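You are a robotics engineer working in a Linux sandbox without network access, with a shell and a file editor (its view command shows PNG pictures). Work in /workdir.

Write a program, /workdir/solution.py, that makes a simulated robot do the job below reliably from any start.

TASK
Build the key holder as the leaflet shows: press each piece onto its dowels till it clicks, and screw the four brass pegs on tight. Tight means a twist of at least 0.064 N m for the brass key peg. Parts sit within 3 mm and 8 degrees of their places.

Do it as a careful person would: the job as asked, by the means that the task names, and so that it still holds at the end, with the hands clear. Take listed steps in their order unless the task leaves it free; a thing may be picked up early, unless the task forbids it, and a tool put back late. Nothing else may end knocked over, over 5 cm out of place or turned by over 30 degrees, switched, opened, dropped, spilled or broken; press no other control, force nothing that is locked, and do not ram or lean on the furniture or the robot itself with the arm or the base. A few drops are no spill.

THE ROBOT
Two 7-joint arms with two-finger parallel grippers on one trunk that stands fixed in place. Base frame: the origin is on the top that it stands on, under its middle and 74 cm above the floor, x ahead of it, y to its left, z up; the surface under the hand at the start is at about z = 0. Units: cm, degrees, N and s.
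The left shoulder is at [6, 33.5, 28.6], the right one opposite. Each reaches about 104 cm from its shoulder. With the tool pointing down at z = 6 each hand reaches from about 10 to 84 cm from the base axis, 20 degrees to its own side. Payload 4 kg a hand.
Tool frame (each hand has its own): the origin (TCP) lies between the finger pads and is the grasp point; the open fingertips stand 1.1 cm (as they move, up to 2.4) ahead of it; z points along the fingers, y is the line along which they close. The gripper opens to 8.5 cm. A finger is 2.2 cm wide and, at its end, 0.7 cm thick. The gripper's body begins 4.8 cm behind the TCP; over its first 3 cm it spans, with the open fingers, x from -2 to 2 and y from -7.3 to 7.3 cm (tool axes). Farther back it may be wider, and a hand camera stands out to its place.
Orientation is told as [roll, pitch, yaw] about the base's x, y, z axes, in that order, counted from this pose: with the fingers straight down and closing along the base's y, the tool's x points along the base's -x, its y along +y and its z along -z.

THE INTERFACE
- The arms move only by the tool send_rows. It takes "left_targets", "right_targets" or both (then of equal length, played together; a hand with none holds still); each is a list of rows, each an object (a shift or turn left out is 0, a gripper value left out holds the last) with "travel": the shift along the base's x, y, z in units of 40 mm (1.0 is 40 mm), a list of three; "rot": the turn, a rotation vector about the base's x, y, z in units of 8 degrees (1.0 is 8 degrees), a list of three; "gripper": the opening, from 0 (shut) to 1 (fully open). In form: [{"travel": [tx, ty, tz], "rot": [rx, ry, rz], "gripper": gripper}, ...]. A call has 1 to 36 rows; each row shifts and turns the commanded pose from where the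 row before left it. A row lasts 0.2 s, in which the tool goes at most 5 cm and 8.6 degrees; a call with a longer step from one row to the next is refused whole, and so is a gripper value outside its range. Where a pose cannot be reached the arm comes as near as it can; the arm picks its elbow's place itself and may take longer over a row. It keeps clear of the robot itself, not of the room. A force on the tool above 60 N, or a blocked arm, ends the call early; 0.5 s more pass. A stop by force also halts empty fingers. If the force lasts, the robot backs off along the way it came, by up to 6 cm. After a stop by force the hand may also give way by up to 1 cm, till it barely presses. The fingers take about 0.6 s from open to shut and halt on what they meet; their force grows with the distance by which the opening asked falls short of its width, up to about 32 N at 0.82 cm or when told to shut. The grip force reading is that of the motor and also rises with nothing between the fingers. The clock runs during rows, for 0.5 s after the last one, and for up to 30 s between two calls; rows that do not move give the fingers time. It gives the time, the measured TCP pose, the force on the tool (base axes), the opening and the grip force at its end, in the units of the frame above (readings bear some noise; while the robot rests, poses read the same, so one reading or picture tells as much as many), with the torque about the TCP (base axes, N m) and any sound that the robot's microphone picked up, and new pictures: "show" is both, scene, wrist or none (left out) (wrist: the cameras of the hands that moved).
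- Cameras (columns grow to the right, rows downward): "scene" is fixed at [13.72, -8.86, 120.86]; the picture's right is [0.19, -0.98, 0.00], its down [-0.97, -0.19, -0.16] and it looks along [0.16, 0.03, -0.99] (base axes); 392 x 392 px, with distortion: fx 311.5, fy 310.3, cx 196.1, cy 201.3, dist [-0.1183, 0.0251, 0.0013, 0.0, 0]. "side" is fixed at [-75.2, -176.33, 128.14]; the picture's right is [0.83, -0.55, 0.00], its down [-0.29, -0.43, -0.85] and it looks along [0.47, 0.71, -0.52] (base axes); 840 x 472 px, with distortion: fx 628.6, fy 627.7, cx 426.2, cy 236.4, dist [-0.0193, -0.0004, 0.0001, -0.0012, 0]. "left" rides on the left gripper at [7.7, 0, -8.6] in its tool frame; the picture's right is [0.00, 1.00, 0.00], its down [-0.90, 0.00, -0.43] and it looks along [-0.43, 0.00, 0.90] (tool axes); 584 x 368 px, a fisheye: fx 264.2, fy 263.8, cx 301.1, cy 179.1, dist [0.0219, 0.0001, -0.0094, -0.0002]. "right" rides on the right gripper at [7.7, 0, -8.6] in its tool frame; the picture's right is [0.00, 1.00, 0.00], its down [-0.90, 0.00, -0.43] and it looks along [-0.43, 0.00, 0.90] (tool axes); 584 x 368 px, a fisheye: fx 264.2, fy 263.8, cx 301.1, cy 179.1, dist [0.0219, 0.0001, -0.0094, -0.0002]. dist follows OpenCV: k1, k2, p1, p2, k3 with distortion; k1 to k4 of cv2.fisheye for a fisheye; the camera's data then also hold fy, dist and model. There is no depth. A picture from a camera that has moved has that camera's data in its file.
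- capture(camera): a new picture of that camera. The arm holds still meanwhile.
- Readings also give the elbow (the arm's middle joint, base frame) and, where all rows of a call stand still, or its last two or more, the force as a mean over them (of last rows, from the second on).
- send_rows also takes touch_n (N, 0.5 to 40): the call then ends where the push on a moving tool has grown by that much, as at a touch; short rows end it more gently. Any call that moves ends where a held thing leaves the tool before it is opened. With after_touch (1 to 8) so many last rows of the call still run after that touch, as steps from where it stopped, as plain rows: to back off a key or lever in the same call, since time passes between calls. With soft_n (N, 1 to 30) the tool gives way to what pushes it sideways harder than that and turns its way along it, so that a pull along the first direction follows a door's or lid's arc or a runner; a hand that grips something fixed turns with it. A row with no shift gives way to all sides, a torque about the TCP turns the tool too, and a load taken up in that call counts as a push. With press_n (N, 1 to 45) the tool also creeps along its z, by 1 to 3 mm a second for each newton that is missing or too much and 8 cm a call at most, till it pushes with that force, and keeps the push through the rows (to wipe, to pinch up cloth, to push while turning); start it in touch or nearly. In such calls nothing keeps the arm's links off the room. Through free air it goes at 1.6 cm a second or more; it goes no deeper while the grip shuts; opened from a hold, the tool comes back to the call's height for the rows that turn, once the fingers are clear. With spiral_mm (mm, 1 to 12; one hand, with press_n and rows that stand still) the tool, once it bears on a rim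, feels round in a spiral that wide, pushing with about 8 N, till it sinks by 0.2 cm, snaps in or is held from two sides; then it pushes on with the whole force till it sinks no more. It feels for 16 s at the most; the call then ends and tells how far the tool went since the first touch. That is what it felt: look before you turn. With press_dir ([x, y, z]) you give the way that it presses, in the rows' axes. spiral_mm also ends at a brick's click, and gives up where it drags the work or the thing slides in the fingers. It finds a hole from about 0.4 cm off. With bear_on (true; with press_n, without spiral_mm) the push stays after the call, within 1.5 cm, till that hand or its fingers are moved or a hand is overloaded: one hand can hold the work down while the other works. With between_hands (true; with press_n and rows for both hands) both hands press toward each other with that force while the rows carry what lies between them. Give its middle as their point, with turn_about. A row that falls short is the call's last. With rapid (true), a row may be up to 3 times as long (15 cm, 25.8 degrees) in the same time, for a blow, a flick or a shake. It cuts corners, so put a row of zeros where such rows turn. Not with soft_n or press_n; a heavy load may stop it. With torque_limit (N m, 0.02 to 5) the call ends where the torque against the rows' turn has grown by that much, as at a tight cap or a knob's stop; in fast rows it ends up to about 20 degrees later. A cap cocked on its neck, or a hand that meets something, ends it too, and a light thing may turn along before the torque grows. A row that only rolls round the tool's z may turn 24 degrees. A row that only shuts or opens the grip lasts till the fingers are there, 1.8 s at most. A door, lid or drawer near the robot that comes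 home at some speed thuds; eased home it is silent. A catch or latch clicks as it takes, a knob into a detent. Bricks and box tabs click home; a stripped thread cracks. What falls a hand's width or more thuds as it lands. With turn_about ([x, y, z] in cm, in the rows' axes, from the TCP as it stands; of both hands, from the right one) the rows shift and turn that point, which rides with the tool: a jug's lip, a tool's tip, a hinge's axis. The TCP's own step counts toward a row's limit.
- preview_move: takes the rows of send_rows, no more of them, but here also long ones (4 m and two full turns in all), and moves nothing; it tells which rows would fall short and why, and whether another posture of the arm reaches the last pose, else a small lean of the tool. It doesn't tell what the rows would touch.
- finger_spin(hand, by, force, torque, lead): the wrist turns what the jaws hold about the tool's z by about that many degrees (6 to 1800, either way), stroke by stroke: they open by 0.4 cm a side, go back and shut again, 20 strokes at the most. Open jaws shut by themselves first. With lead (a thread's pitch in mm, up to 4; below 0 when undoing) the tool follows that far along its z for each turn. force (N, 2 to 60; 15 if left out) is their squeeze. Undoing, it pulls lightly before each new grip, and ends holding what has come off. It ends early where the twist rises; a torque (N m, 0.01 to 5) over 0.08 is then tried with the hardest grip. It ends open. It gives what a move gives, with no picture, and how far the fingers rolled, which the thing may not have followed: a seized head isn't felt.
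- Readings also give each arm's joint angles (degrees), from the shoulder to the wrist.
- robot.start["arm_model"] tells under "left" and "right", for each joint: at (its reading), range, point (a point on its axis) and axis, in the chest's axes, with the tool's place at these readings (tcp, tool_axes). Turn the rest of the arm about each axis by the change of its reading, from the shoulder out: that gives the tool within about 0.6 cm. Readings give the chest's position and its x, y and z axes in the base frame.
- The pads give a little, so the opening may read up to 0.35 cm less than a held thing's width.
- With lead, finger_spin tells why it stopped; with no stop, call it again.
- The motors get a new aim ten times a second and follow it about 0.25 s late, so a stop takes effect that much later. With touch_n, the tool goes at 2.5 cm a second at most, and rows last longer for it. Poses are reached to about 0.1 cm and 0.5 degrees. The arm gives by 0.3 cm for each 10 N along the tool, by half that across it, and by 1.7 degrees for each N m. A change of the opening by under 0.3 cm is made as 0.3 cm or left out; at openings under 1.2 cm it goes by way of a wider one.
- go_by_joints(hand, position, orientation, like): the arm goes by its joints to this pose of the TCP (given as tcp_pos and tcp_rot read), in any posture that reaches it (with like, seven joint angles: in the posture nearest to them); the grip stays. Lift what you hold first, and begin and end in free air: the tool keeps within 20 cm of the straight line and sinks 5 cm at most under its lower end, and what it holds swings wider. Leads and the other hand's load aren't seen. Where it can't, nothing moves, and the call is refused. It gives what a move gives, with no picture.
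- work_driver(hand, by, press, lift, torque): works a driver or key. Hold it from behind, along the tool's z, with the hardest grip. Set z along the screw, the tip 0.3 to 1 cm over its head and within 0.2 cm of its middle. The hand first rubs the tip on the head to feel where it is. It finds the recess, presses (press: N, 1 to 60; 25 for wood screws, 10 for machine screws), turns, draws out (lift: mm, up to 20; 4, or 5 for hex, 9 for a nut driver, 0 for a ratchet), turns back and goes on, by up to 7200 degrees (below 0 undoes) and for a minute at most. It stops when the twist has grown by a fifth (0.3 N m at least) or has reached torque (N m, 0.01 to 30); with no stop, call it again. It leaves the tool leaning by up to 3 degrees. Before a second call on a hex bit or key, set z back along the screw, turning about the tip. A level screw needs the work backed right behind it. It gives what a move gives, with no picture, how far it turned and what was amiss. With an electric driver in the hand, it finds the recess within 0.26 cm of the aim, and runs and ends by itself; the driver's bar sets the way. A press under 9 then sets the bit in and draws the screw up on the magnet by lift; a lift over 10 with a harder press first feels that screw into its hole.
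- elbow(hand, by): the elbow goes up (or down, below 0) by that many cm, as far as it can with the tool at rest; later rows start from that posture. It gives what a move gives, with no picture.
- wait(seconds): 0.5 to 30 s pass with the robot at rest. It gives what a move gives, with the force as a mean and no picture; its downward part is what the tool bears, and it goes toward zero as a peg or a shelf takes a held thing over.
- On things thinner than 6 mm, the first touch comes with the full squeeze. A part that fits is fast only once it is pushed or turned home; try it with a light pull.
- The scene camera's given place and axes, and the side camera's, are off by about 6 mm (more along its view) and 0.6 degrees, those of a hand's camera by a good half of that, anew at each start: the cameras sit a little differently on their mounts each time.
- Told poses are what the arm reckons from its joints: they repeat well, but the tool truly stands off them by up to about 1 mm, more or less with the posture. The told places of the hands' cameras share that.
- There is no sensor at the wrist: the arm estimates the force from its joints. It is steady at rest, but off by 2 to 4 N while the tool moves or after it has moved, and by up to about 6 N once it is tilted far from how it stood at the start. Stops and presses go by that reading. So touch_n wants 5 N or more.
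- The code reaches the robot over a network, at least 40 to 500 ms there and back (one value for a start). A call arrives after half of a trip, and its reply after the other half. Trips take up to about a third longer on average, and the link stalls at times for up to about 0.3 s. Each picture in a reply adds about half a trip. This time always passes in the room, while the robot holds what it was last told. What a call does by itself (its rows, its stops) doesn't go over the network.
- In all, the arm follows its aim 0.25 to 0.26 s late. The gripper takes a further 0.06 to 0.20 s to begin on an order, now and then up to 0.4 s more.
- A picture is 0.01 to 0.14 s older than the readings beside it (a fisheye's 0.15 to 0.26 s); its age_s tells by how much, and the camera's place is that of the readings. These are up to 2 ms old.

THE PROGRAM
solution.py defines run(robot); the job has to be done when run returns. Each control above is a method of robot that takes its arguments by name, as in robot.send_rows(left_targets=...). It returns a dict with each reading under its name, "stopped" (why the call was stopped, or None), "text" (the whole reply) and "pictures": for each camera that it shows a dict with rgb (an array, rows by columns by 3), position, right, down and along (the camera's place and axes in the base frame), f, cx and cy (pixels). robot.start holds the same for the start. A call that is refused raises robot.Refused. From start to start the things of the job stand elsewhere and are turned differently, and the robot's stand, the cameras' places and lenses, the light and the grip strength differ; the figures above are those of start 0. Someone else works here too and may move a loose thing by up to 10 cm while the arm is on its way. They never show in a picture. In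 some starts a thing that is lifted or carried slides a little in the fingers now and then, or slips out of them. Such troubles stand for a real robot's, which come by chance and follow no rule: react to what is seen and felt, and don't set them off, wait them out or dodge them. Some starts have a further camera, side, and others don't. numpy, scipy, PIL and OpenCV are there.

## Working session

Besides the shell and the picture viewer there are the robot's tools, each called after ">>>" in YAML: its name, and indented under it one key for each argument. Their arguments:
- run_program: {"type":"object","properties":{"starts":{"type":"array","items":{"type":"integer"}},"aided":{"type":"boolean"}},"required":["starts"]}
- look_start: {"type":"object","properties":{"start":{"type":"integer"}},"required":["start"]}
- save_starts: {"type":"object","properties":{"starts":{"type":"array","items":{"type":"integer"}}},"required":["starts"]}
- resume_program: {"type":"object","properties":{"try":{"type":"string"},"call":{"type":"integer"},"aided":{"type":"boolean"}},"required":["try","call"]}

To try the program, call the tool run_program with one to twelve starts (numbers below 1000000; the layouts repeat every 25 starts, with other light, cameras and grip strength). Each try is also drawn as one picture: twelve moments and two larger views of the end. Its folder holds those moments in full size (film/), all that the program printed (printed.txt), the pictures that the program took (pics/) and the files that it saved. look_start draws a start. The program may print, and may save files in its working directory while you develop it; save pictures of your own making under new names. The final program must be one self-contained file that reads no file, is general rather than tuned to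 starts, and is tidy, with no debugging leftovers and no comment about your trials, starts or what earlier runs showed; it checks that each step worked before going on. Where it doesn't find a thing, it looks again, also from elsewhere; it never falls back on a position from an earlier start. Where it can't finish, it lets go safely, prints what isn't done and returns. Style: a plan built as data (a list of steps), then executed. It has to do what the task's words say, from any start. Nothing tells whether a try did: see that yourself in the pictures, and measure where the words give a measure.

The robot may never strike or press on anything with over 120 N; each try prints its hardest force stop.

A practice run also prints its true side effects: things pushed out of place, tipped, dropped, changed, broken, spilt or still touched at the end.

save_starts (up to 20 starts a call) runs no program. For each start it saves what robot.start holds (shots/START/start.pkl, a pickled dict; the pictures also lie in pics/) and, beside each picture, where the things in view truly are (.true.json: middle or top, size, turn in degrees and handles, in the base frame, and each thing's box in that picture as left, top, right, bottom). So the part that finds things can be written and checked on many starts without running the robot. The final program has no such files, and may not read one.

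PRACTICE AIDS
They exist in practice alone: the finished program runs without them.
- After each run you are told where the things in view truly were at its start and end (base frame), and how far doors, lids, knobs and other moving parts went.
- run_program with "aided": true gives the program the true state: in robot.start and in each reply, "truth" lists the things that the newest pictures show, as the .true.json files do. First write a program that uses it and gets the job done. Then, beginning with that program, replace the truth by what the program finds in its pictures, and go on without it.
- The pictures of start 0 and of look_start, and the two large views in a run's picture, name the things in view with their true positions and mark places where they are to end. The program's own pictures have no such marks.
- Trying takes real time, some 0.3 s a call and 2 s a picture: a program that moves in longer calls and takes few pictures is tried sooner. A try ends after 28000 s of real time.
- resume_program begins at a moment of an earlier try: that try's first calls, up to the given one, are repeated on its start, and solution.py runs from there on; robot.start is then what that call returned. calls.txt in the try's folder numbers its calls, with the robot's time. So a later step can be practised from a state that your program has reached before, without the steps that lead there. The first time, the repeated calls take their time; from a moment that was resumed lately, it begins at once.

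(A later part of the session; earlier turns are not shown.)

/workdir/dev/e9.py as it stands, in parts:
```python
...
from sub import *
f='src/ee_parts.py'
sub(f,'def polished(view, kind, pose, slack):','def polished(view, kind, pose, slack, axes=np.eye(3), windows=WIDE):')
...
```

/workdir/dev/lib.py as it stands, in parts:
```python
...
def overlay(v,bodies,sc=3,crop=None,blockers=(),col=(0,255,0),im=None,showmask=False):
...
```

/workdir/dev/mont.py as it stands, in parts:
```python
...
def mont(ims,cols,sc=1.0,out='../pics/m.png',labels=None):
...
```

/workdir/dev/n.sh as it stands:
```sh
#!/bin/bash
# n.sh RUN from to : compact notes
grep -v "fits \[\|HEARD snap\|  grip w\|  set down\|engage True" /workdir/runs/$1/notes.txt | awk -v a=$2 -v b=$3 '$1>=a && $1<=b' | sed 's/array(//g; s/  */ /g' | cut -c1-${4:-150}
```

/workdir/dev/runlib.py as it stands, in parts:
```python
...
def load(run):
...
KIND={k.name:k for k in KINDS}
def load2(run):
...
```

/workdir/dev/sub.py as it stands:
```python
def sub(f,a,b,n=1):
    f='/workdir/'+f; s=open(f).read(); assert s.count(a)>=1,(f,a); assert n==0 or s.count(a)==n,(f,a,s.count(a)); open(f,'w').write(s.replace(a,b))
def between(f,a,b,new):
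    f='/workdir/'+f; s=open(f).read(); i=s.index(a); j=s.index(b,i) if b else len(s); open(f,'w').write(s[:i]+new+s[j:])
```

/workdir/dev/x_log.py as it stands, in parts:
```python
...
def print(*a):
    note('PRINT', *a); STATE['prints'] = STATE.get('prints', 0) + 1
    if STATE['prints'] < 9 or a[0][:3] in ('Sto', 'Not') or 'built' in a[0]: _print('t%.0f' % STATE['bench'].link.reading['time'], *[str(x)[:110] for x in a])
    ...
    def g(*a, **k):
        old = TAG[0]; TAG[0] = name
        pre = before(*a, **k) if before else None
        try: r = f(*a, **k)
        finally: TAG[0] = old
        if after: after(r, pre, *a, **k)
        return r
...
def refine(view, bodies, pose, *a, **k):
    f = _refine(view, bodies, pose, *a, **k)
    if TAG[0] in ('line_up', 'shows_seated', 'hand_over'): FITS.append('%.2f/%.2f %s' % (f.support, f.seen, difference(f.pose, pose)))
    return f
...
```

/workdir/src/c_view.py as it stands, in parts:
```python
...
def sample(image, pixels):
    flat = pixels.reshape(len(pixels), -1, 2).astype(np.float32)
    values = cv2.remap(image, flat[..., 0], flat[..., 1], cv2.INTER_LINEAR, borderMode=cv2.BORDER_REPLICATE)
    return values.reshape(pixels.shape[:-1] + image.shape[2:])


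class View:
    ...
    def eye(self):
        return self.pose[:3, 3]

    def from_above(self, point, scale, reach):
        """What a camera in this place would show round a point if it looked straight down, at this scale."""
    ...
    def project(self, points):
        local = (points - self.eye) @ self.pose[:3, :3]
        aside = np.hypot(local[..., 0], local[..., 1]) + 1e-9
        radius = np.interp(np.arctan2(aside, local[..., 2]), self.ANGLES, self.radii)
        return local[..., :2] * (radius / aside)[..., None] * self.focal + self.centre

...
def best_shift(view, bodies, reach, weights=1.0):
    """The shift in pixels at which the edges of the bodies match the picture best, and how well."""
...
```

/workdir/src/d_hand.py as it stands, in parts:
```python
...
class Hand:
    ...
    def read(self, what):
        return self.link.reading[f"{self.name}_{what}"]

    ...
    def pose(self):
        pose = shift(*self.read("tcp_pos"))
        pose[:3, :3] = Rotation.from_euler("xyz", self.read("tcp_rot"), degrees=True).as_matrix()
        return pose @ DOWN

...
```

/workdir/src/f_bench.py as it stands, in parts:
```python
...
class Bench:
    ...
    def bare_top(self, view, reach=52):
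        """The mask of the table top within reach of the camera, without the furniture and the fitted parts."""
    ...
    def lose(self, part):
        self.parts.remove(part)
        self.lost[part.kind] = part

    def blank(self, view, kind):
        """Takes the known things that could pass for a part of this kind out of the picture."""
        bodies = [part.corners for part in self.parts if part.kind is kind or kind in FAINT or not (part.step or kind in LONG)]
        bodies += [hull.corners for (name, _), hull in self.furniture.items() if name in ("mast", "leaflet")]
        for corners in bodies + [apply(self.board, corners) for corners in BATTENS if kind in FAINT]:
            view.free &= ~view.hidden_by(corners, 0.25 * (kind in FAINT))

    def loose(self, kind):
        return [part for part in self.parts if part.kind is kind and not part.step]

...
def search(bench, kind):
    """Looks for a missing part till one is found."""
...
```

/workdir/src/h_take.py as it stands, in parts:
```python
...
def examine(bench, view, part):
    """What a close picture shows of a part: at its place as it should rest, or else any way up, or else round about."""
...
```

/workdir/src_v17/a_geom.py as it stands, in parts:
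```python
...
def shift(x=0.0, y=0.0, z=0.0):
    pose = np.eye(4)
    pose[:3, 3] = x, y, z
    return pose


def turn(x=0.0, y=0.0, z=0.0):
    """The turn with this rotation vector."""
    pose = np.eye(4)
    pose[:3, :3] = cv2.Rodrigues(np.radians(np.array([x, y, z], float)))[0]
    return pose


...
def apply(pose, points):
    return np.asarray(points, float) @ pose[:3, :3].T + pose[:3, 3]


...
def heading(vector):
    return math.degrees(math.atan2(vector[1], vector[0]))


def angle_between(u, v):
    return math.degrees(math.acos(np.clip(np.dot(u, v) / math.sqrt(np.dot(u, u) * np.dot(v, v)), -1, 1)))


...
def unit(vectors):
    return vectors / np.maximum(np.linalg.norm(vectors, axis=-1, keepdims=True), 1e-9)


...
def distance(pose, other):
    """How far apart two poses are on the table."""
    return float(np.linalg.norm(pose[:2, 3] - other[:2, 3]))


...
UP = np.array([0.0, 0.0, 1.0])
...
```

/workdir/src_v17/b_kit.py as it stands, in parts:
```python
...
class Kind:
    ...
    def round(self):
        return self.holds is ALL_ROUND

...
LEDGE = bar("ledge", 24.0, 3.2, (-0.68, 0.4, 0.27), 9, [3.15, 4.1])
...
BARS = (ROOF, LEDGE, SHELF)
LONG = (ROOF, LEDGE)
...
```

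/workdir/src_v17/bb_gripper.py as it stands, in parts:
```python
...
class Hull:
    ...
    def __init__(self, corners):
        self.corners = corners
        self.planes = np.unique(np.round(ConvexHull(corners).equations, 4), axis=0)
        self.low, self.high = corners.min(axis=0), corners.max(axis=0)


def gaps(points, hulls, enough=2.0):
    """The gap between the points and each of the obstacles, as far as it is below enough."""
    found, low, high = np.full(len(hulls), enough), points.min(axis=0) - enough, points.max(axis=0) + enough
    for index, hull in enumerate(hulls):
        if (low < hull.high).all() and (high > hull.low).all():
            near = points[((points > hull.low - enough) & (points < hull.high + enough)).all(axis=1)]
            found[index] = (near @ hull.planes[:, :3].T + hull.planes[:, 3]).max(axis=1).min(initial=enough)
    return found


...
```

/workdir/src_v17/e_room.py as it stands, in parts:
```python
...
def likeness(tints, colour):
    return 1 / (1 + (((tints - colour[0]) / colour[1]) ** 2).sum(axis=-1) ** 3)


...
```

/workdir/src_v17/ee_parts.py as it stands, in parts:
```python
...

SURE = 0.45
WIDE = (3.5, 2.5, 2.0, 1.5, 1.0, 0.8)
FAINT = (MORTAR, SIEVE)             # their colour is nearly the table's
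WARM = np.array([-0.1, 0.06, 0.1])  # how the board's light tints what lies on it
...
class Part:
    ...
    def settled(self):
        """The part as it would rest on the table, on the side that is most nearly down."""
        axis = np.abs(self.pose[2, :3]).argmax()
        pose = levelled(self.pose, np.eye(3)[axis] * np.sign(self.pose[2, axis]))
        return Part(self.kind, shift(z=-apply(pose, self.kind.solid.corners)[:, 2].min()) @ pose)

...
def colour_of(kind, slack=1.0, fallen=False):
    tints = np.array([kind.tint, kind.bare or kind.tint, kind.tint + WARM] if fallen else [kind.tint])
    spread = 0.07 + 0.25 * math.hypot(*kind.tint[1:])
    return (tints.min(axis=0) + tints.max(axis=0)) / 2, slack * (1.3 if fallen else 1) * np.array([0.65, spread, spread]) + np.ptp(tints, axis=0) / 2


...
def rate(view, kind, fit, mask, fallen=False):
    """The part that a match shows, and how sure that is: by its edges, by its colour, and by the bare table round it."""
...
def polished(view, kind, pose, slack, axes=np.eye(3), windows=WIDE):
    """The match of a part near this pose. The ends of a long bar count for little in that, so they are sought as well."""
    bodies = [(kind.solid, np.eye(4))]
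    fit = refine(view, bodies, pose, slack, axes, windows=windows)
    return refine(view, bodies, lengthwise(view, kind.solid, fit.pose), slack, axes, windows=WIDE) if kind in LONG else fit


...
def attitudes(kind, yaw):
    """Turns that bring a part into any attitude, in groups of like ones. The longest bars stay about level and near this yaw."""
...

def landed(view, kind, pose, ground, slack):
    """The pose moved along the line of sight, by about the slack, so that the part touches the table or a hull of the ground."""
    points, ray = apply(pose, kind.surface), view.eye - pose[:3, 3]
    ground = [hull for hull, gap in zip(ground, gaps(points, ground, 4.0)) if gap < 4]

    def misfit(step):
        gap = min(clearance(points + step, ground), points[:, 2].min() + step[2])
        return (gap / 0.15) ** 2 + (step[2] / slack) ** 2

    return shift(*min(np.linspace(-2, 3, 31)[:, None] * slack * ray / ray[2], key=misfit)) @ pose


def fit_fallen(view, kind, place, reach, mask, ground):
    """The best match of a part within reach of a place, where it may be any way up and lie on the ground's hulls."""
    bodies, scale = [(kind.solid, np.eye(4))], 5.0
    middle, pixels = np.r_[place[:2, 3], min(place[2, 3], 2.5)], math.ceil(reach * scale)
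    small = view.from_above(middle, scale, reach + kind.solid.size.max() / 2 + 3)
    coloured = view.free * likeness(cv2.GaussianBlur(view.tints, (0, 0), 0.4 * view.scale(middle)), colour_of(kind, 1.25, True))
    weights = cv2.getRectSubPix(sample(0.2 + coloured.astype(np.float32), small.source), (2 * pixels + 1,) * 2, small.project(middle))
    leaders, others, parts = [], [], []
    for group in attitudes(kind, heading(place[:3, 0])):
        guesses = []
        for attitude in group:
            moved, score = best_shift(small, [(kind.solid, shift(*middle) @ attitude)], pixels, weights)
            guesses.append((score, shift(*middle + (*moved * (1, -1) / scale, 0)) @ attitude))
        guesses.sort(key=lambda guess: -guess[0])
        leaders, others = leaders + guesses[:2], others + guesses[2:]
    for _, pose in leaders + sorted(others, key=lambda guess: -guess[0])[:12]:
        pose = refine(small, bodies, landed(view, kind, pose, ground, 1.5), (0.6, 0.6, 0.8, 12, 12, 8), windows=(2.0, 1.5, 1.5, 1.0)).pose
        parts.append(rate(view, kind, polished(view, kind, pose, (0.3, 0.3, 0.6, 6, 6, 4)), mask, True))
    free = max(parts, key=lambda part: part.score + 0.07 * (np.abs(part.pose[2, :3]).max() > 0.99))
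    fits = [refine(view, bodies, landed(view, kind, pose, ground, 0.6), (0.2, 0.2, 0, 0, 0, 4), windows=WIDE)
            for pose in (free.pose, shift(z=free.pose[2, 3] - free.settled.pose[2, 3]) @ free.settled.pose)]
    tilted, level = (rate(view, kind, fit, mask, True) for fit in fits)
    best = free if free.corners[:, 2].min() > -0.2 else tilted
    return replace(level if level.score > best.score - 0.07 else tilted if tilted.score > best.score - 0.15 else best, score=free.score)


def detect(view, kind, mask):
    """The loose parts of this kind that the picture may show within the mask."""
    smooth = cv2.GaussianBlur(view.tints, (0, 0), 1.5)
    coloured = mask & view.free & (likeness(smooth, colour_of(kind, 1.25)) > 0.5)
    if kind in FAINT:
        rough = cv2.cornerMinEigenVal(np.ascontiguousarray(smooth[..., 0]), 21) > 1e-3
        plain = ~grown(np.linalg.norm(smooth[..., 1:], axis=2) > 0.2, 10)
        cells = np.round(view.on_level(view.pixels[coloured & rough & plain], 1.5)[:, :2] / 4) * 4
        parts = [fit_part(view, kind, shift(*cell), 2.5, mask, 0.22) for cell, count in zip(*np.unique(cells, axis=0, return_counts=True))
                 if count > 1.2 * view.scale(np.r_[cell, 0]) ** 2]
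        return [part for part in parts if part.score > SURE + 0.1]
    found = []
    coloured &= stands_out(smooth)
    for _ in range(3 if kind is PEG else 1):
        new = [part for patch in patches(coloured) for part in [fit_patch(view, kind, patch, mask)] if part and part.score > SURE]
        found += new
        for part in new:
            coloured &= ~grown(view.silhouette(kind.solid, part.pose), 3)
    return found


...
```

```bash
cd /workdir; dev/n.sh 023_start20 0 9999 140 | grep -v "holes \|sight\|is not where\|search\|found" | cut -c1-140 | tail -n +14; python - <<'E'
import pickle
L=pickle.load(open('/workdir/runs/023_start20/log.pkl','rb'))
last=None
for i,l in enumerate(L):
    T=l[2].get('truth') or []
    s=[(t['name'][10:],t['centre'],t.get('tilt')) for t in T if t['name'].split()[-1] in('stove',)]
    if s and s!=last: print(i,l[2]['time'],s); last=s
E
```

```text
2195 c231 p48 PRINT Trying again, as the ledge is not to be made out.
2379 c299 p66 PRINT Trying again, as the ledge is not to be made out.
2469 c336 p75 PRINT Looking from elsewhere: the right hand finds no free way.
2496 c349 p78 PRINT Looking from elsewhere: the left hand finds no free way.
2632 c384 p89 PRINT Trying again, as the ledge is not to be made out.
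2798 c448 p105 PRINT Looking from elsewhere: the right hand finds no free way.
2832 c464 p109 PRINT Looking from elsewhere: the left hand finds no free way.
2891 c479 p114 PRINT Trying again, as the ledge is not to be made out.
2995 c515 p124 PRINT Trying again, as the ledge is not to be made out.
3206 c593 p143 take ledge put away left at [23.87 7.07 2.74] r25 t224 l20 w6.62 c2.0
3224 c598 p143 PRINT Trying again, as the fingers did not get the ledge as meant.
3418 c672 p161 PRINT Trying again, as the ledge is not to be made out.
3660 c753 p182 PRINT Trying again, as the ledge is not to be made out.
3736 c779 p190 PRINT Trying again, as the ledge is not to be made out.
3995 c888 p218 PRINT Looking from elsewhere: the left hand finds no free way.
4082 c922 p226 PRINT Trying again, as the ledge is not to be made out.
4189 c956 p234 PRINT Trying again, as the ledge is not to be made out.
4404 c1033 p255 PRINT Trying again, as the ledge is not to be made out.
4620 c1112 p275 PRINT Trying again, as the ledge is not to be made out.
4734 c1155 p286 PRINT Trying again, as the ledge is not to be made out.
4911 c1214 p301 take ledge set down left at [23.36 4.73 5.2 ] r33 t145 l17 w1.40 -> [41.52 29.01 1.6 ] t216 c5.2
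4924 c1219 p301 PRINT Trying again, as the fingers did not get the ledge as meant.
4999 c1249 p308 take ledge put away right at [23.79 7.9 2.24] r55 t161 l0 w3.49 c14.0
5040 c1263 p309 take ledge hand over left at [ 17.51 -19.06 0.7 ] r54 t255 l0 w3.20 c4.7
5110 c1296 p312 take ledge fit left at [ 26.42 -16.12 1.6 ] r55 t244 l0 w1.40 -> [25.53 6. 2.8 ] t321 c3.3
5125 c1305 p313 line_up held [-0.03 0.1 0. -0. -0. 0.16] miss [0.21 0.24 2.1 0.33 2.24 0.11]
5130 c1310 p314 line_up held [-0.1 -0.01 0.03 0. 0. 0.09] miss [ 0.01 0.29 2.51 -0.19 0.34 0.13]
5142 c1320 p314 lower h0.62 F [1.0, -1.3, 0.0]
5144 c1321 p314 press {'press_n': 14, 'spiral_mm': 2.5} went [-0.03 0.08 0.7 ] -0.18 F [1.5, -2.9, 0.4] : SANK
5147 c1324 p315 seated True 0.93/0.73 [-0. 0.02 -0. -0. -0. -0.22]
5151 c1326 p315 PRINT Not done 3
5151 c1327 p316 CHECK ['window [-0.13 0.19 0.2 ] -0', 'door [-0.13 0.2 0.2 ] -0', 'brass peg [-0.03 0.2 0.8 ] 0', 'brass peg [-0.03 0.2 0.6 
0 1575.0 [('stove', [28.3, 13.7, 2.3], 0)]
26 1889.0 [('stove', [28.2, 13.8, 2.3], 0)]
38 2069.8 [('stove', [28.3, 13.8, 2.3], 0)]
143 3235.0 [('stove', [28.1, 13.8, 2.3], 0)]
308 5039.8 [('stove', [28.2, 14.0, 3.0], 2)]
```

```bash
cd /workdir/dev; cat > t80.py <<'E'
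# fallen fits against the truth, single view
from runlib import *
import re,glob,time
def cases():
    out=[]
    for pat in sys.argv[1:]:
        for r in sorted(glob.glob('../runs/'+pat)):
            run=r.split('/')[-1]; notes=open(r+'/notes.txt').read()
            idx=[(int(m.group(1))-1,m.group(2)) for m in re.finditer(r' p(\d+) +sight ([a-z ]+?) (\(|None|True)(.*)',notes) if 'FALLEN' in m.group(4) or re.search(r' p%s +holes'%m.group(1),notes)]
            if run=='023_start20': idx=idx[::3]
            if run=='020_start20': idx=idx[:12]
            for k in range(0,len(idx),16): out.append((run,idx[k:k+16]))
    return out
def one(case):
    run,idx=case
    b,L,view=load2(run); out=[]
    for i,name in idx:
        l=L[i]
        if not l[2].get('truth') or not l[2].get('state'): continue
        k=KIND[name]; v=view(i); h=v.hand
        if not b.loose(k): continue
        p=min(b.loose(k),key=lambda p:distance(p.pose,h.pose)); p.fallen=True; p.score=0
        T=[t for t in l[2]['truth'] if t['name'].split()[-1]==k.name.split()[-1]]
        t=min(T,key=lambda t:math.dist(t['centre'],p.pose[:3,3]),default=None)
        if t is None or math.dist(t['centre'][:2],p.pose[:2,3])>3: continue
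        b.lose(p); b.blank(v,k); t0=time.time(); s=examine(b,v,p); t0=time.time()-t0
        t=min(T,key=lambda t:math.dist(t['centre'],s.pose[:3,3]))
        e=math.dist(t['centre'],s.pose[:3,3]); tilt=angle_between(s.pose[:3,2],UP); tt=t.get('tilt',0)
        bad=e>0.6 or (abs(tilt-tt)>12 if k not in BARS else abs(min(tilt,180-tilt)-min(tt,180-tt))>12)
        out.append((bad,s.score,t0,'%s %d %s s%.2f e%s z%.1f tilt %.0f/%s'%(run,i,k.name,s.score,(s.pose[:3,3]-t['centre']).round(1),t['centre'][2],tilt,tt),k in LONG))
    return out
if __name__=='__main__':
    from multiprocessing import Pool
    cv2.setNumThreads(1)
    with Pool(2) as p: R=[x for o in p.imap(one,cases()) for x in o]
    for x in R:
        if x[0]: print(x[3])
    for lg in (0,1):
        Q=[x for x in R if x[4]==lg]
        if Q: print('long' if lg else 'small',len(Q),'bad',sum(x[0] for x in Q),np.percentile([x[1] for x in Q if not x[0]],[0,5,25,50]),'t',np.mean([x[2] for x in Q]).round(1))
E
export OMP_NUM_THREADS=1 OPENBLAS_NUM_THREADS=1; time python t80.py '023_*' '01[6-9]_*' '020_*'
```

```text
023_start20 0 ledge s0.37 e[ 0.4 -0.1  0.6] z2.5 tilt 0/67
023_start20 11 ledge s0.45 e[0.1 0.5 0.8] z2.5 tilt 69/67
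023_start20 17 ledge s0.39 e[-0.6  0.8  3.1] z2.5 tilt 74/67
023_start20 23 ledge s0.46 e[0.1 0.4 1. ] z2.5 tilt 68/67
023_start20 28 ledge s0.52 e[-0.4 -0.9  0.7] z2.5 tilt 6/68
023_start20 31 ledge s0.47 e[ 0.3 -0.8  0.2] z2.5 tilt 6/68
023_start20 37 ledge s0.73 e[-0.1 -0.1  0.4] z2.5 tilt 89/68
023_start20 43 ledge s0.48 e[-0.4  1.5  1.2] z2.5 tilt 7/68
023_start20 49 ledge s0.67 e[ 0.8 -0.   1.7] z2.5 tilt 90/68
023_start20 62 ledge s0.67 e[ 0.9 -0.   1.6] z2.5 tilt 113/68
023_start20 65 ledge s0.69 e[ 0.5 -0.2  1.3] z2.5 tilt 89/68
023_start20 83 ledge s0.45 e[-0.5  2.   0.5] z2.5 tilt 5/68
023_start20 89 ledge s0.78 e[0.1 0.1 0.2] z2.5 tilt 90/68
023_start20 92 ledge s0.35 e[0.7 2.4 0.3] z2.5 tilt 0/68
023_start20 96 ledge s0.37 e[ 0.3 -6.4  1.5] z2.5 tilt 9/68
023_start20 115 ledge s0.81 e[ 0.3  0.  -1.3] z2.5 tilt 85/68
023_start20 118 ledge s0.46 e[-0.4  1.6  0.3] z2.5 tilt 0/68
023_start20 123 ledge s0.39 e[0.2 0.7 0.6] z2.5 tilt 90/68
023_start20 127 ledge s0.41 e[-0.5  2.5  0.6] z2.5 tilt 6/68
023_start20 141 ledge s0.58 e[0.2 0.  1.1] z2.5 tilt 70/68
023_start20 144 ledge s0.35 e[1.  2.4 1.1] z2.5 tilt 2/68
023_start20 157 ledge s0.55 e[ 0.2 -0.2  2. ] z2.5 tilt 110/68
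023_start20 179 ledge s0.59 e[0.3 0.1 0.7] z2.5 tilt 87/68
023_start20 182 ledge s0.64 e[0.5 0.3 1.4] z2.5 tilt 90/68
023_start20 185 ledge s0.68 e[ 0.3 -0.   1. ] z2.5 tilt 90/68
023_start20 188 ledge s0.71 e[0.3 0.4 1.4] z2.5 tilt 65/68
023_start20 231 ledge s0.59 e[0.5 0.  1.4] z2.5 tilt 93/68
023_start20 246 ledge s0.61 e[0.1 0.5 0.4] z2.5 tilt 90/68
023_start20 250 ledge s0.56 e[ 0.2 -0.1  1.7] z2.5 tilt 109/68
023_start20 253 ledge s0.55 e[ 0.2 -0.2  1.7] z2.5 tilt 109/68
023_start20 256 ledge s0.63 e[ 0.4 -0.   0.9] z2.5 tilt 90/68
023_start20 259 ledge s0.58 e[0.1 0.4 0.5] z2.5 tilt 28/68
023_start20 280 ledge s0.67 e[ 1.  -0.3  1.5] z2.5 tilt 83/68
023_start20 302 ledge s0.44 e[-0.2  0.9  0.9] z2.5 tilt 110/68
018_start6 80 shelf s0.38 e[-1.2 -0.4 -2. ] z4.4 tilt 14/17
018_start6 81 shelf s0.45 e[ 0.7 -1.4 -0.9] z5.4 tilt 59/35
018_start6 210 shelf s0.35 e[-0.8 -0.3 -3.2] z3.9 tilt 90/99
019_start12 39 brass peg s0.69 e[-0.6  0.7  0.2] z2.9 tilt 152/0
019_start12 40 brass peg s0.57 e[ 1.1 -0.7  0.1] z2.9 tilt 143/0
019_start14 181 pot s0.64 e[ 0.1 -0.2  0.1] z2.5 tilt 16/90
020_start14 47 brass peg s0.57 e[-0.7  0.1  0.9] z2.0 tilt 153/93
020_start20 77 ledge s0.36 e[ 0.9 -0.1  1. ] z2.5 tilt 0/67
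020_start20 88 ledge s0.65 e[0.5 0.5 1.2] z2.5 tilt 116/67
020_start20 113 ledge s0.22 e[-0.5 -2.7  1.2] z2.5 tilt 5/67
020_start20 139 ledge s0.54 e[-0.1  0.1  1.4] z2.5 tilt 71/67
020_start20 157 ledge s0.42 e[-0.1 -2.2  1.9] z2.5 tilt 57/67
small 88 bad 7 [0.534 0.679 0.74  0.788] t 1.5
long 52 bad 39 [0.51  0.585 0.697 0.777] t 2.1
real	2m12.396s
user	4m10.835s
sys	0m2.275s
```

```bash
cd /workdir; sed -n '/^class Hull/,/^def gaps/p' src/bb_gripper.py; cat > dev/e13.py <<'E'
import sys; sys.path.insert(0,'/workdir/dev')
from sub import *
f='src/ee_parts.py'
between(f,'def landed(','def fit_fallen(','''def unrest(kind, pose, ground):
    """By how much a part in this pose sinks into the table or the ground's hulls, or lacks support on some side."""
    points = apply(pose, kind.surface)
    heights = np.min([points[:, 2], *(hull.gaps(points) for hull in ground)], axis=0)
    sides = (points - pose[:3, 3])[:, :2] @ unit(np.r_[pose[:2, :3].T, -pose[:2, :3].T]).T > -0.3
    return max(-heights.min(), np.where(sides, heights[:, None], math.inf).min(axis=0).max())


def landed(view, kind, pose, ground, slack):
    """The pose moved along the line of sight, by about the slack, so that the part comes to rest."""
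    ray = view.eye - pose[:3, 3]
    ground = [hull for hull, gap in zip(ground, gaps(apply(pose, kind.surface), ground, 2 * slack)) if gap < 2 * slack]
    poses = [(share, shift(*share * slack * ray / ray[2]) @ pose) for share in np.linspace(-2, 3, 31)]
    return min(poses, key=lambda entry: entry[0] ** 2 + (unrest(kind, entry[1], ground) / 0.15) ** 2)[1]


''')
between(f,'    free = max(parts, key=lambda part: part.score + 0.07','def detect(','''
    def merit(part):
        return part.score + 0.07 * (np.abs(part.pose[2, :3]).max() > 0.99) - K1 * min(2.0, unrest(kind, part.pose, ground))

    parts = sorted(parts, key=merit)[-N1:]
    score = max(part.score for part in parts)
    for pose in [pose for part in parts for pose in (part.pose, shift(z=part.pose[2, 3] - part.settled.pose[2, 3]) @ part.settled.pose)]:
        parts.append(rate(view, kind, polished(view, kind, landed(view, kind, pose, ground, 0.6), (0.2, 0.2, 0, 0, 0, 4)), mask, True))
    return replace(max(parts, key=merit), score=score)


''')
sub(f,"SURE = 0.45\n","SURE = 0.45\nimport os; K1=float(os.environ.get('K1',0.25)); N1=int(os.environ.get('N1',3))\n")
f='src/bb_gripper.py'
sub(f,'''corners.max(axis=0)
''','''corners.max(axis=0)

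    def gaps(self, points):
        return (points @ self.planes[:, :3].T + self.planes[:, 3]).max(axis=1)
''')
sub(f,"(near @ hull.planes[:, :3].T + hull.planes[:, 3]).max(axis=1).min(initial=enough)","hull.gaps(near).min(initial=enough)")
E
python dev/e13.py; cd dev; export OMP_NUM_THREADS=1 OPENBLAS_NUM_THREADS=1; time python t80.py '023_*' '01[6-9]_*' '020_*'
```

```text
class Hull:
    """A convex obstacle."""

    def __init__(self, corners):
        self.corners = corners
        self.planes = np.unique(np.round(ConvexHull(corners).equations, 4), axis=0)
        self.low, self.high = corners.min(axis=0), corners.max(axis=0)


def gaps(points, hulls, enough=2.0):
023_start20 0 ledge s0.39 e[ 0.4 -0.1  0.4] z2.5 tilt 1/67
023_start20 11 ledge s0.45 e[0.1 0.4 0.9] z2.5 tilt 69/67
023_start20 17 ledge s0.36 e[-0.5  0.1  2.2] z2.5 tilt 71/67
023_start20 23 ledge s0.48 e[0.  0.5 0.7] z2.5 tilt 68/67
023_start20 28 ledge s0.52 e[-0.  -0.2  0.4] z2.5 tilt 90/68
023_start20 31 ledge s0.47 e[ 0.3 -0.8  0.2] z2.5 tilt 6/68
023_start20 37 ledge s0.73 e[-0.1 -0.1  0.5] z2.5 tilt 89/68
023_start20 43 ledge s0.48 e[-0.5  2.1  0.4] z2.5 tilt 6/68
023_start20 49 ledge s0.77 e[ 0.2 -0.1 -0.1] z2.5 tilt 96/68
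023_start20 62 ledge s0.67 e[0.8 0.2 1.4] z2.5 tilt 113/68
023_start20 65 ledge s0.61 e[ 0.4 -0.1  1.1] z2.5 tilt 63/68
023_start20 83 ledge s0.45 e[-0.5  1.9  0.4] z2.5 tilt 5/68
023_start20 89 ledge s0.78 e[0.1 0.1 0.3] z2.5 tilt 89/68
023_start20 92 ledge s0.35 e[0.7 2.4 0.3] z2.5 tilt 0/68
023_start20 96 ledge s0.60 e[-0.2  0.1  0.8] z2.5 tilt 69/68
023_start20 115 ledge s0.69 e[ 0.1 -0.   0. ] z2.5 tilt 90/68
023_start20 118 ledge s0.46 e[-0.4  1.6  0.3] z2.5 tilt 0/68
023_start20 123 ledge s0.44 e[0.  0.5 0.5] z2.5 tilt 97/68
023_start20 127 ledge s0.41 e[-0.5  2.4  0.5] z2.5 tilt 6/68
023_start20 141 ledge s0.59 e[ 0.2 -0.1  1. ] z2.5 tilt 70/68
023_start20 157 ledge s0.49 e[ 0.2 -0.2  2.1] z2.5 tilt 109/68
023_start20 179 ledge s0.60 e[ 0.6 -0.2  1.5] z2.5 tilt 93/68
023_start20 182 ledge s0.64 e[0.5 0.1 1.3] z2.5 tilt 91/68
023_start20 185 ledge s0.66 e[ 0.3 -0.   0.2] z2.5 tilt 95/68
023_start20 188 ledge s0.70 e[0.3 0.3 0.7] z2.5 tilt 66/68
023_start20 231 ledge s0.64 e[ 0.3 -0.   0.1] z2.5 tilt 81/68
023_start20 246 ledge s0.61 e[ 0.1 -0.   0.3] z2.5 tilt 90/68
023_start20 250 ledge s0.56 e[ 0.2 -0.1  1.7] z2.5 tilt 109/68
023_start20 253 ledge s0.55 e[ 0.2 -0.2  1.7] z2.5 tilt 109/68
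023_start20 256 ledge s0.68 e[ 0.4 -0.   0.7] z2.5 tilt 86/68
023_start20 280 ledge s0.67 e[ 1.1 -0.3  1.8] z2.5 tilt 83/68
023_start20 302 ledge s0.44 e[-0.2  0.9  0.9] z2.5 tilt 110/68
018_start6 80 shelf s0.36 e[-1.9 -0.3 -3.1] z4.4 tilt 0/17
018_start6 81 shelf s0.33 e[-0.5  0.3 -4.7] z5.4 tilt 90/35
018_start6 210 shelf s0.35 e[-0.8 -0.3 -3.2] z3.9 tilt 90/99
019_start12 39 brass peg s0.69 e[-0.6  0.7  0.2] z2.9 tilt 152/0
019_start12 40 brass peg s0.52 e[ 1.1 -0.4  0.2] z2.9 tilt 34/0
019_start14 181 pot s0.64 e[0.2 0.3 0.6] z2.5 tilt 82/90
020_start14 47 brass peg s0.57 e[-0.7  0.1  0.9] z2.0 tilt 153/93
020_start20 77 ledge s0.40 e[ 0.4 -0.   0.4] z2.5 tilt 0/67
020_start20 88 ledge s0.64 e[0.5 0.6 1.4] z2.5 tilt 116/67
020_start20 113 ledge s0.64 e[-0.   1.4 -0.3] z2.5 tilt 69/67
020_start20 139 ledge s0.69 e[ 0.2 -1.2  0.7] z2.5 tilt 68/67
small 88 bad 7 [0.562 0.681 0.744 0.79 ] t 1.6
long 52 bad 36 [0.51  0.589 0.692 0.777] t 2.9
real	2m39.355s
user	4m58.837s
sys	0m1.687s
```

```bash
cd /workdir/dev; cat > t81.py <<'E'
from runlib import *
b,L,view=load2('023_start20'); ims=[];lab=[]
view(9); P=[p for p in b.parts if p.kind is LEDGE][0].pose; print(P)
for i in (0,11,28,62,89,250):
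    v=view(i); p=b.loose(LEDGE)[0]; b.lose(p); b.blank(v,LEDGE); mask=b.bare_top(v)
    t=[t for t in L[i][2]['truth'] if 'ledge' in t['name']][0]
    T=P.copy(); T[:3,3]=t['centre']
    f=refine(v,[(LEDGE.solid,np.eye(4))],T,(0.1,0.1,0.05,1,1,1),windows=WIDE)
    print(i,t['centre'],t['yaw'],'sup %.2f seen %.2f score %.2f unrest %.2f'%(f.support,f.seen,rate(v,LEDGE,f,mask,True).score,unrest(LEDGE,f.pose,b.ground())),p.pose[:3,3].round(1))
    ims.append(overlay(v,[(LEDGE.solid,f.pose)],sc=1.2)); lab.append(i)
mont(ims,2,1.0,labels=lab)
E
OMP_NUM_THREADS=1 python t81.py
```

```text
[[-0.011  0.391 -0.92  23.7  ]
 [-1.    -0.018  0.004  7.357]
 [-0.014  0.92   0.392  2.299]
 [ 0.     0.     0.     1.   ]]
0 [23.7, 7.3, 2.5] -90.0 sup 0.78 seen 0.60 score 0.67 unrest 0.38 [25.6  5.9  2.8]
11 [23.7, 7.3, 2.5] -90.0 sup 0.87 seen 0.47 score 0.58 unrest 0.40 [23.7  7.4  2.3]
28 [23.7, 7.4, 2.5] -90.0 sup 0.77 seen 0.75 score 0.77 unrest 0.36 [23.9  7.4  2.9]
62 [23.7, 7.4, 2.5] -90.0 sup 0.93 seen 0.64 score 0.84 unrest 0.42 [24.1  9.4  4.2]
89 [23.7, 7.4, 2.5] -90.0 sup 0.83 seen 0.79 score 0.83 unrest 0.16 [24.8  8.4  4.1]
250 [23.7, 8.0, 2.5] -90.0 sup 0.84 seen 0.59 score 0.71 unrest 0.22 [23.9  8.1  3. ]
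```

View /workdir/pics/m.png

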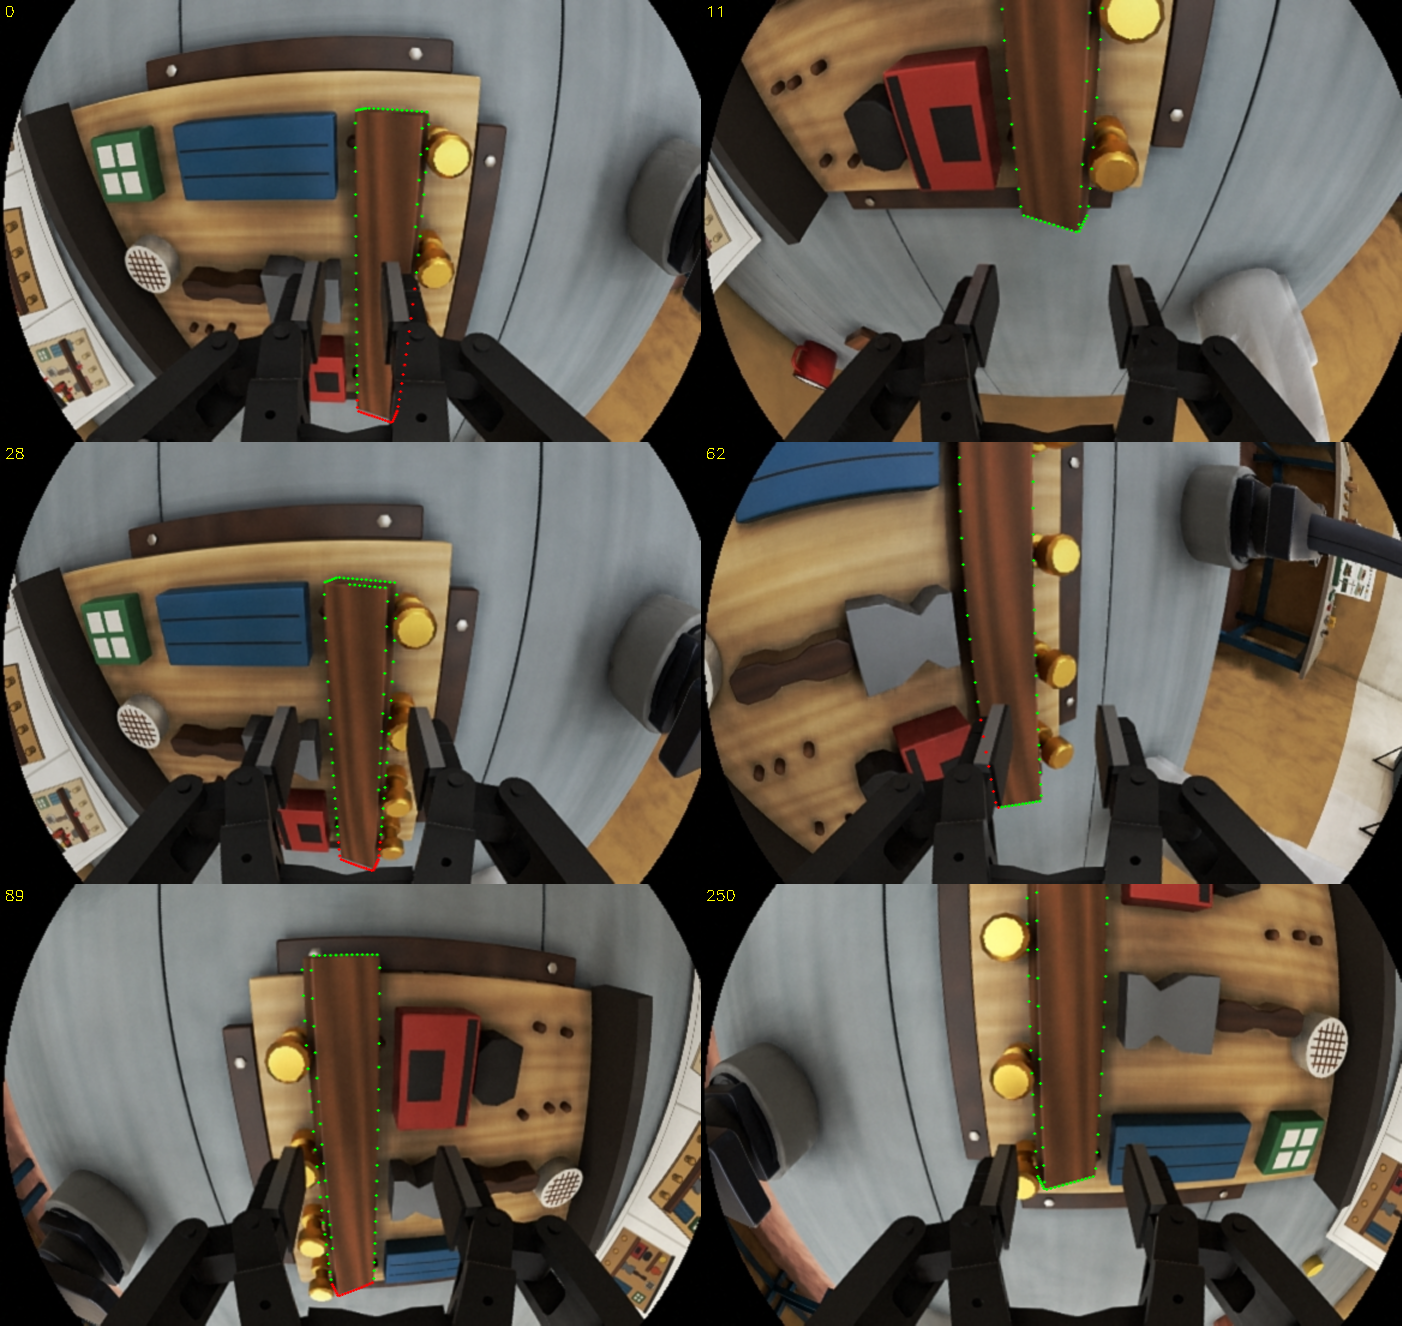

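```bash
cd /workdir; cat > dev/e14.py <<'E'
import sys; sys.path.insert(0,'/workdir/dev')
from sub import *
f='src/ee_parts.py'
between(f,'def fit_fallen(','def detect(','''def rough_matches(view, kind, near, reach):
    """Poses within reach of this one, in attitudes of all sorts, that roughly match a part's edges and colour."""
    scale, middle = 5.0, np.r_[near[:2, 3], min(near[2, 3], 2.5)]
    small, pixels = view.from_above(middle, scale, reach + kind.solid.size.max() / 2 + 3), math.ceil(reach * scale)
    coloured = view.free * likeness(cv2.GaussianBlur(view.tints, (0, 0), 0.4 * view.scale(middle)), colour_of(kind, 1.25, True))
    weights = cv2.getRectSubPix(sample(0.2 + coloured.astype(np.float32), small.source), (2 * pixels + 1,) * 2, small.project(middle))
    leaders, others = [], []
    for group in attitudes(kind, heading(near[:3, 0])):
        guesses = []
        for attitude in group:
            moved, score = best_shift(small, [(kind.solid, shift(*middle) @ attitude)], pixels, weights)
            guesses.append((score, shift(*middle + (*moved * (1, -1) / scale, 0)) @ attitude))
        guesses.sort(key=lambda guess: -guess[0])
        leaders, others = leaders + guesses[:2], others + guesses[2:]
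    return small, [pose for _, pose in leaders + sorted(others, key=lambda guess: -guess[0])[:12]]


def fit_fallen(view, kind, near, reach, mask, ground):
    """The best match of a part within reach of a pose, where it may be any way up and lie on the ground's hulls."""
    small, guesses = rough_matches(view, kind, near, reach)
    merits = {}

    def weigh(pose, slack=(0.3, 0.3, 0.6, 6, 6, 4)):
        part = rate(view, kind, polished(view, kind, pose, slack), mask, True)
        merits[part] = part.score + 0.07 * (np.abs(part.pose[2, :3]).max() > 0.99) - K1 * np.clip(unrest(kind, part.pose, ground) - K2, 0, 2)

    def pursue(pose, slack):
        pose = landed(view, kind, pose, ground, slack)
        weigh(refine(small, [(kind.solid, np.eye(4))], pose, (0.6, 0.6, 0.8, 12, 12, 8), windows=(2.0, 1.5, 1.5, 1.0)).pose)

    def best(count):
        return sorted(merits, key=merits.get)[-count:]

    for guess in guesses:
        pursue(guess, 1.5)
    for _ in range(N2 if kind in BARS else 0):
        for part, roll in product(best(2), (-60, -40, -20, 0, 20, 40, 60)):
            pursue(part.pose @ turn(x=roll), 1.0)
    score = max(part.score for part in best(N1))
    for part in best(N1):
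        for pose in (part.pose, shift(z=part.pose[2, 3] - part.settled.pose[2, 3]) @ part.settled.pose):
            weigh(landed(view, kind, pose, ground, 0.6), (0.2, 0.2, 0, 0, 0, 4))
    return replace(best(1)[0], score=score)


''')
sub(f,"N1=int(os.environ.get('N1',3))","N1=int(os.environ.get('N1',2)); N2=int(os.environ.get('N2',2)); K2=float(os.environ.get('K2',0.2))")
E
python dev/e14.py; cd dev; export OMP_NUM_THREADS=1 OPENBLAS_NUM_THREADS=1; time python t80.py '023_*' '01[6-9]_*' '020_*'
```

```text
023_start20 0 ledge s0.39 e[ 0.4 -0.1  0.4] z2.5 tilt 1/67
023_start20 17 ledge s0.39 e[-0.4 -0.   1.7] z2.5 tilt 71/67
023_start20 28 ledge s0.76 e[ 0.1  0.1 -0.6] z2.5 tilt 94/68
023_start20 31 ledge s0.61 e[ 0.4 -0.3  0.8] z2.5 tilt 109/68
023_start20 37 ledge s0.73 e[-0.1 -0.1  0.5] z2.5 tilt 89/68
023_start20 43 ledge s0.47 e[-0.5  2.1  0.4] z2.5 tilt 6/68
023_start20 49 ledge s0.77 e[ 0.2 -0.1 -0.1] z2.5 tilt 96/68
023_start20 62 ledge s0.67 e[0.8 0.2 1.4] z2.5 tilt 113/68
023_start20 65 ledge s0.70 e[ 0.4 -0.2  1.1] z2.5 tilt 125/68
023_start20 83 ledge s0.48 e[-0.5  2.2  0.5] z2.5 tilt 5/68
023_start20 89 ledge s0.78 e[0.1 0.1 0.3] z2.5 tilt 89/68
023_start20 92 ledge s0.34 e[0.7 2.4 0.3] z2.5 tilt 0/68
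023_start20 96 ledge s0.60 e[-0.1 -1.1  0.7] z2.5 tilt 69/68
023_start20 118 ledge s0.45 e[-0.5  1.8  0.9] z2.5 tilt 5/68
023_start20 127 ledge s0.41 e[-0.5  2.2  0.5] z2.5 tilt 6/68
023_start20 141 ledge s0.62 e[0.1 0.3 0.3] z2.5 tilt 95/68
023_start20 157 ledge s0.47 e[0.3 1.6 0.8] z2.5 tilt 94/68
023_start20 179 ledge s0.69 e[ 0.4 -0.2  1.1] z2.5 tilt 80/68
023_start20 182 ledge s0.67 e[0.  0.3 0.2] z2.5 tilt 91/68
023_start20 185 ledge s0.66 e[ 0.2 -0.   0.7] z2.5 tilt 58/68
023_start20 231 ledge s0.67 e[0.1 0.  0.3] z2.5 tilt 91/68
023_start20 246 ledge s0.70 e[0.1 0.1 0.3] z2.5 tilt 88/68
023_start20 253 ledge s0.57 e[ 0.2 -0.2  1.7] z2.5 tilt 109/68
023_start20 280 ledge s0.67 e[ 0.9 -0.2  1.2] z2.5 tilt 81/68
018_start5 93 cheese s0.88 e[-0.5 -0.  -0.6] z0.9 tilt 5/0
018_start6 80 shelf s0.36 e[-1.9 -0.3 -3.1] z4.4 tilt 0/17
018_start6 81 shelf s0.33 e[-0.5  0.3 -4.7] z5.4 tilt 90/35
018_start6 210 shelf s0.35 e[-0.8 -0.3 -3.2] z3.9 tilt 90/99
019_start12 39 brass peg s0.69 e[-0.6  0.7  0.2] z2.9 tilt 152/0
019_start12 40 brass peg s0.52 e[ 1.1 -0.7 -0. ] z2.9 tilt 143/0
019_start14 181 pot s0.64 e[0.2 0.3 0.6] z2.5 tilt 82/90
020_start14 47 brass peg s0.57 e[-0.7  0.1  0.9] z2.0 tilt 153/93
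020_start20 77 ledge s0.61 e[ 0.2 -0.1 -0.3] z2.5 tilt 84/67
020_start20 113 ledge s0.64 e[-0.   1.4 -0.3] z2.5 tilt 69/67
small 88 bad 8 [0.562 0.678 0.744 0.791] t 1.7
long 52 bad 26 [0.508 0.511 0.644 0.76 ] t 4.7
real	3m43.732s
user	6m48.565s
sys	0m2.028s
```

```bash
cd /workdir/dev; export OMP_NUM_THREADS=1 OPENBLAS_NUM_THREADS=1; K1=0.45 K2=0.15 N2=1 python t80.py '023_*' '01[6-9]_*' '020_*' | grep -v ledge;  K1=0.45 K2=0.15 N2=3 python t80.py '023_*' '020_start20' | tail -22
```

```text
018_start6 80 shelf s0.36 e[-1.9 -0.3 -3.1] z4.4 tilt 0/17
018_start6 81 shelf s0.33 e[-0.5  0.3 -4.7] z5.4 tilt 90/35
018_start6 210 shelf s0.35 e[-0.8 -0.3 -3.2] z3.9 tilt 90/99
019_start12 39 brass peg s0.69 e[-0.6  0.7  0.2] z2.9 tilt 152/0
019_start12 40 brass peg s0.52 e[ 1.1 -0.7 -0. ] z2.9 tilt 143/0
019_start14 181 pot s0.64 e[0.2 0.3 0.6] z2.5 tilt 82/90
020_start14 47 brass peg s0.57 e[-0.7  0.1  0.9] z2.0 tilt 153/93
small 88 bad 7 [0.562 0.679 0.742 0.788] t 1.8
long 52 bad 28 [0.454 0.51  0.63  0.781] t 4.0
023_start20 62 ledge s0.67 e[0.9 0.  1.5] z2.5 tilt 113/68
023_start20 65 ledge s0.70 e[ 0.1 -0.1  0.2] z2.5 tilt 90/68
023_start20 83 ledge s0.48 e[-0.5  2.2  0.5] z2.5 tilt 5/68
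023_start20 89 ledge s0.78 e[0.1 0.1 0.3] z2.5 tilt 89/68
023_start20 92 ledge s0.34 e[0.7 2.4 0.3] z2.5 tilt 0/68
023_start20 96 ledge s0.48 e[-0.4 -2.8  1.5] z2.5 tilt 12/68
023_start20 115 ledge s0.69 e[ 0.2 -0.   0.3] z2.5 tilt 91/68
023_start20 118 ledge s0.45 e[-0.5  1.8  0.9] z2.5 tilt 5/68
023_start20 123 ledge s0.54 e[0.2 0.5 0.2] z2.5 tilt 84/68
023_start20 127 ledge s0.41 e[-0.5  2.2  0.5] z2.5 tilt 6/68
023_start20 157 ledge s0.43 e[0.3 1.5 0.5] z2.5 tilt 92/68
023_start20 160 ledge s0.71 e[-0.5 -3.1  2.3] z2.5 tilt 11/68
023_start20 179 ledge s0.77 e[-0.   0.  -0.2] z2.5 tilt 98/68
023_start20 182 ledge s0.64 e[0.2 0.4 0.3] z2.5 tilt 90/68
023_start20 185 ledge s0.66 e[ 0.2 -0.   0.7] z2.5 tilt 58/68
023_start20 231 ledge s0.54 e[0.1 0.  0.3] z2.5 tilt 91/68
023_start20 246 ledge s0.71 e[0.1 0.1 0.5] z2.5 tilt 90/68
023_start20 253 ledge s0.57 e[ 0.2 -0.2  1.7] z2.5 tilt 109/68
020_start20 77 ledge s0.39 e[ 0.7 -0.2  1.6] z2.5 tilt 90/67
020_start20 139 ledge s0.60 e[ 0.2 -1.2  0.7] z2.5 tilt 68/67
small 1 bad 0 [0.864 0.864 0.864 0.864] t 1.2
long 51 bad 27 [0.51  0.513 0.636 0.748] t 6.0
```

```bash
cd /workdir/dev; cat > t82.py <<'E'
from runlib import *
b,L,view=load2('023_start20'); ims=[];lab=[]
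for i in (0,62,83,253):
    v=view(i); p=b.loose(LEDGE)[0]; b.lose(p); b.blank(v,LEDGE); mask=b.bare_top(v)
    t=[t for t in L[i][2]['truth'] if 'ledge' in t['name']][0]
    small,G=rough_matches(v,LEDGE,p.place,2.5)
    print(i,p.pose[:3,3].round(1),[( *(g[:2,3]-t['centre'][:2]).round(1).tolist(),round(angle_between(g[:3,2],UP))) for g in G[:12:2]+G[12::3]])
    s=fit_fallen(v,LEDGE,p.place,2.5,mask,b.ground())
    print('   unrest',unrest(LEDGE,s.pose,b.ground()))
    ims.append(overlay(v,[(LEDGE.solid,s.pose)],sc=1.2)); lab.append(i)
mont(ims,2,1.0,labels=lab)
E
K1=0.45 K2=0.15 OMP_NUM_THREADS=1 python t82.py
```

```text
0 [25.6  5.9  2.8] [(0.5, 0.2, 8), (0.9, -0.0, 30), (0.7, -2.0, 60), (0.5, -0.0, 90), (0.7, -0.4, 120), (0.5, -0.2, 149), (0.5, 0.2, 8), (0.5, 0.2, 8), (1.3, -0.0, 8), (0.5, 0.2, 4)]
   unrest 0.0734396623721354
62 [24.1  9.4  4.2] [(1.0, 0.2, 8), (1.6, 1.4, 30), (0.6, -0.6, 61), (0.6, -0.6, 90), (0.2, 3.0, 119), (0.4, -0.6, 150), (0.2, 1.2, 120), (0.4, 1.2, 31), (-0.2, -0.0, 30), (-0.8, 0.2, 30)]
   unrest 0.15521388556494387
83 [23.7  7.5  2.5] [(0.8, 0.7, 4), (0.4, 1.7, 30), (-2.2, -2.3, 61), (-0.4, 1.3, 90), (-1.8, -2.5, 120), (-0.2, 1.7, 150), (0.0, -0.1, 90), (-0.6, 0.3, 4), (0.0, 1.5, 0), (0.8, -0.9, 8)]
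   unrest 0.1525563796751872
253 [23.7  8.1  2.7] [(-0.8, 1.9, 8), (0.8, 2.7, 31), (-0.6, -2.1, 60), (0.0, -1.3, 90), (1.0, 1.5, 120), (0.0, -0.3, 149), (0.2, -1.1, 90), (-0.2, -1.3, 90), (-0.2, -0.7, 90), (0.6, -0.9, 8)]
   unrest 0.2412098029822174
```

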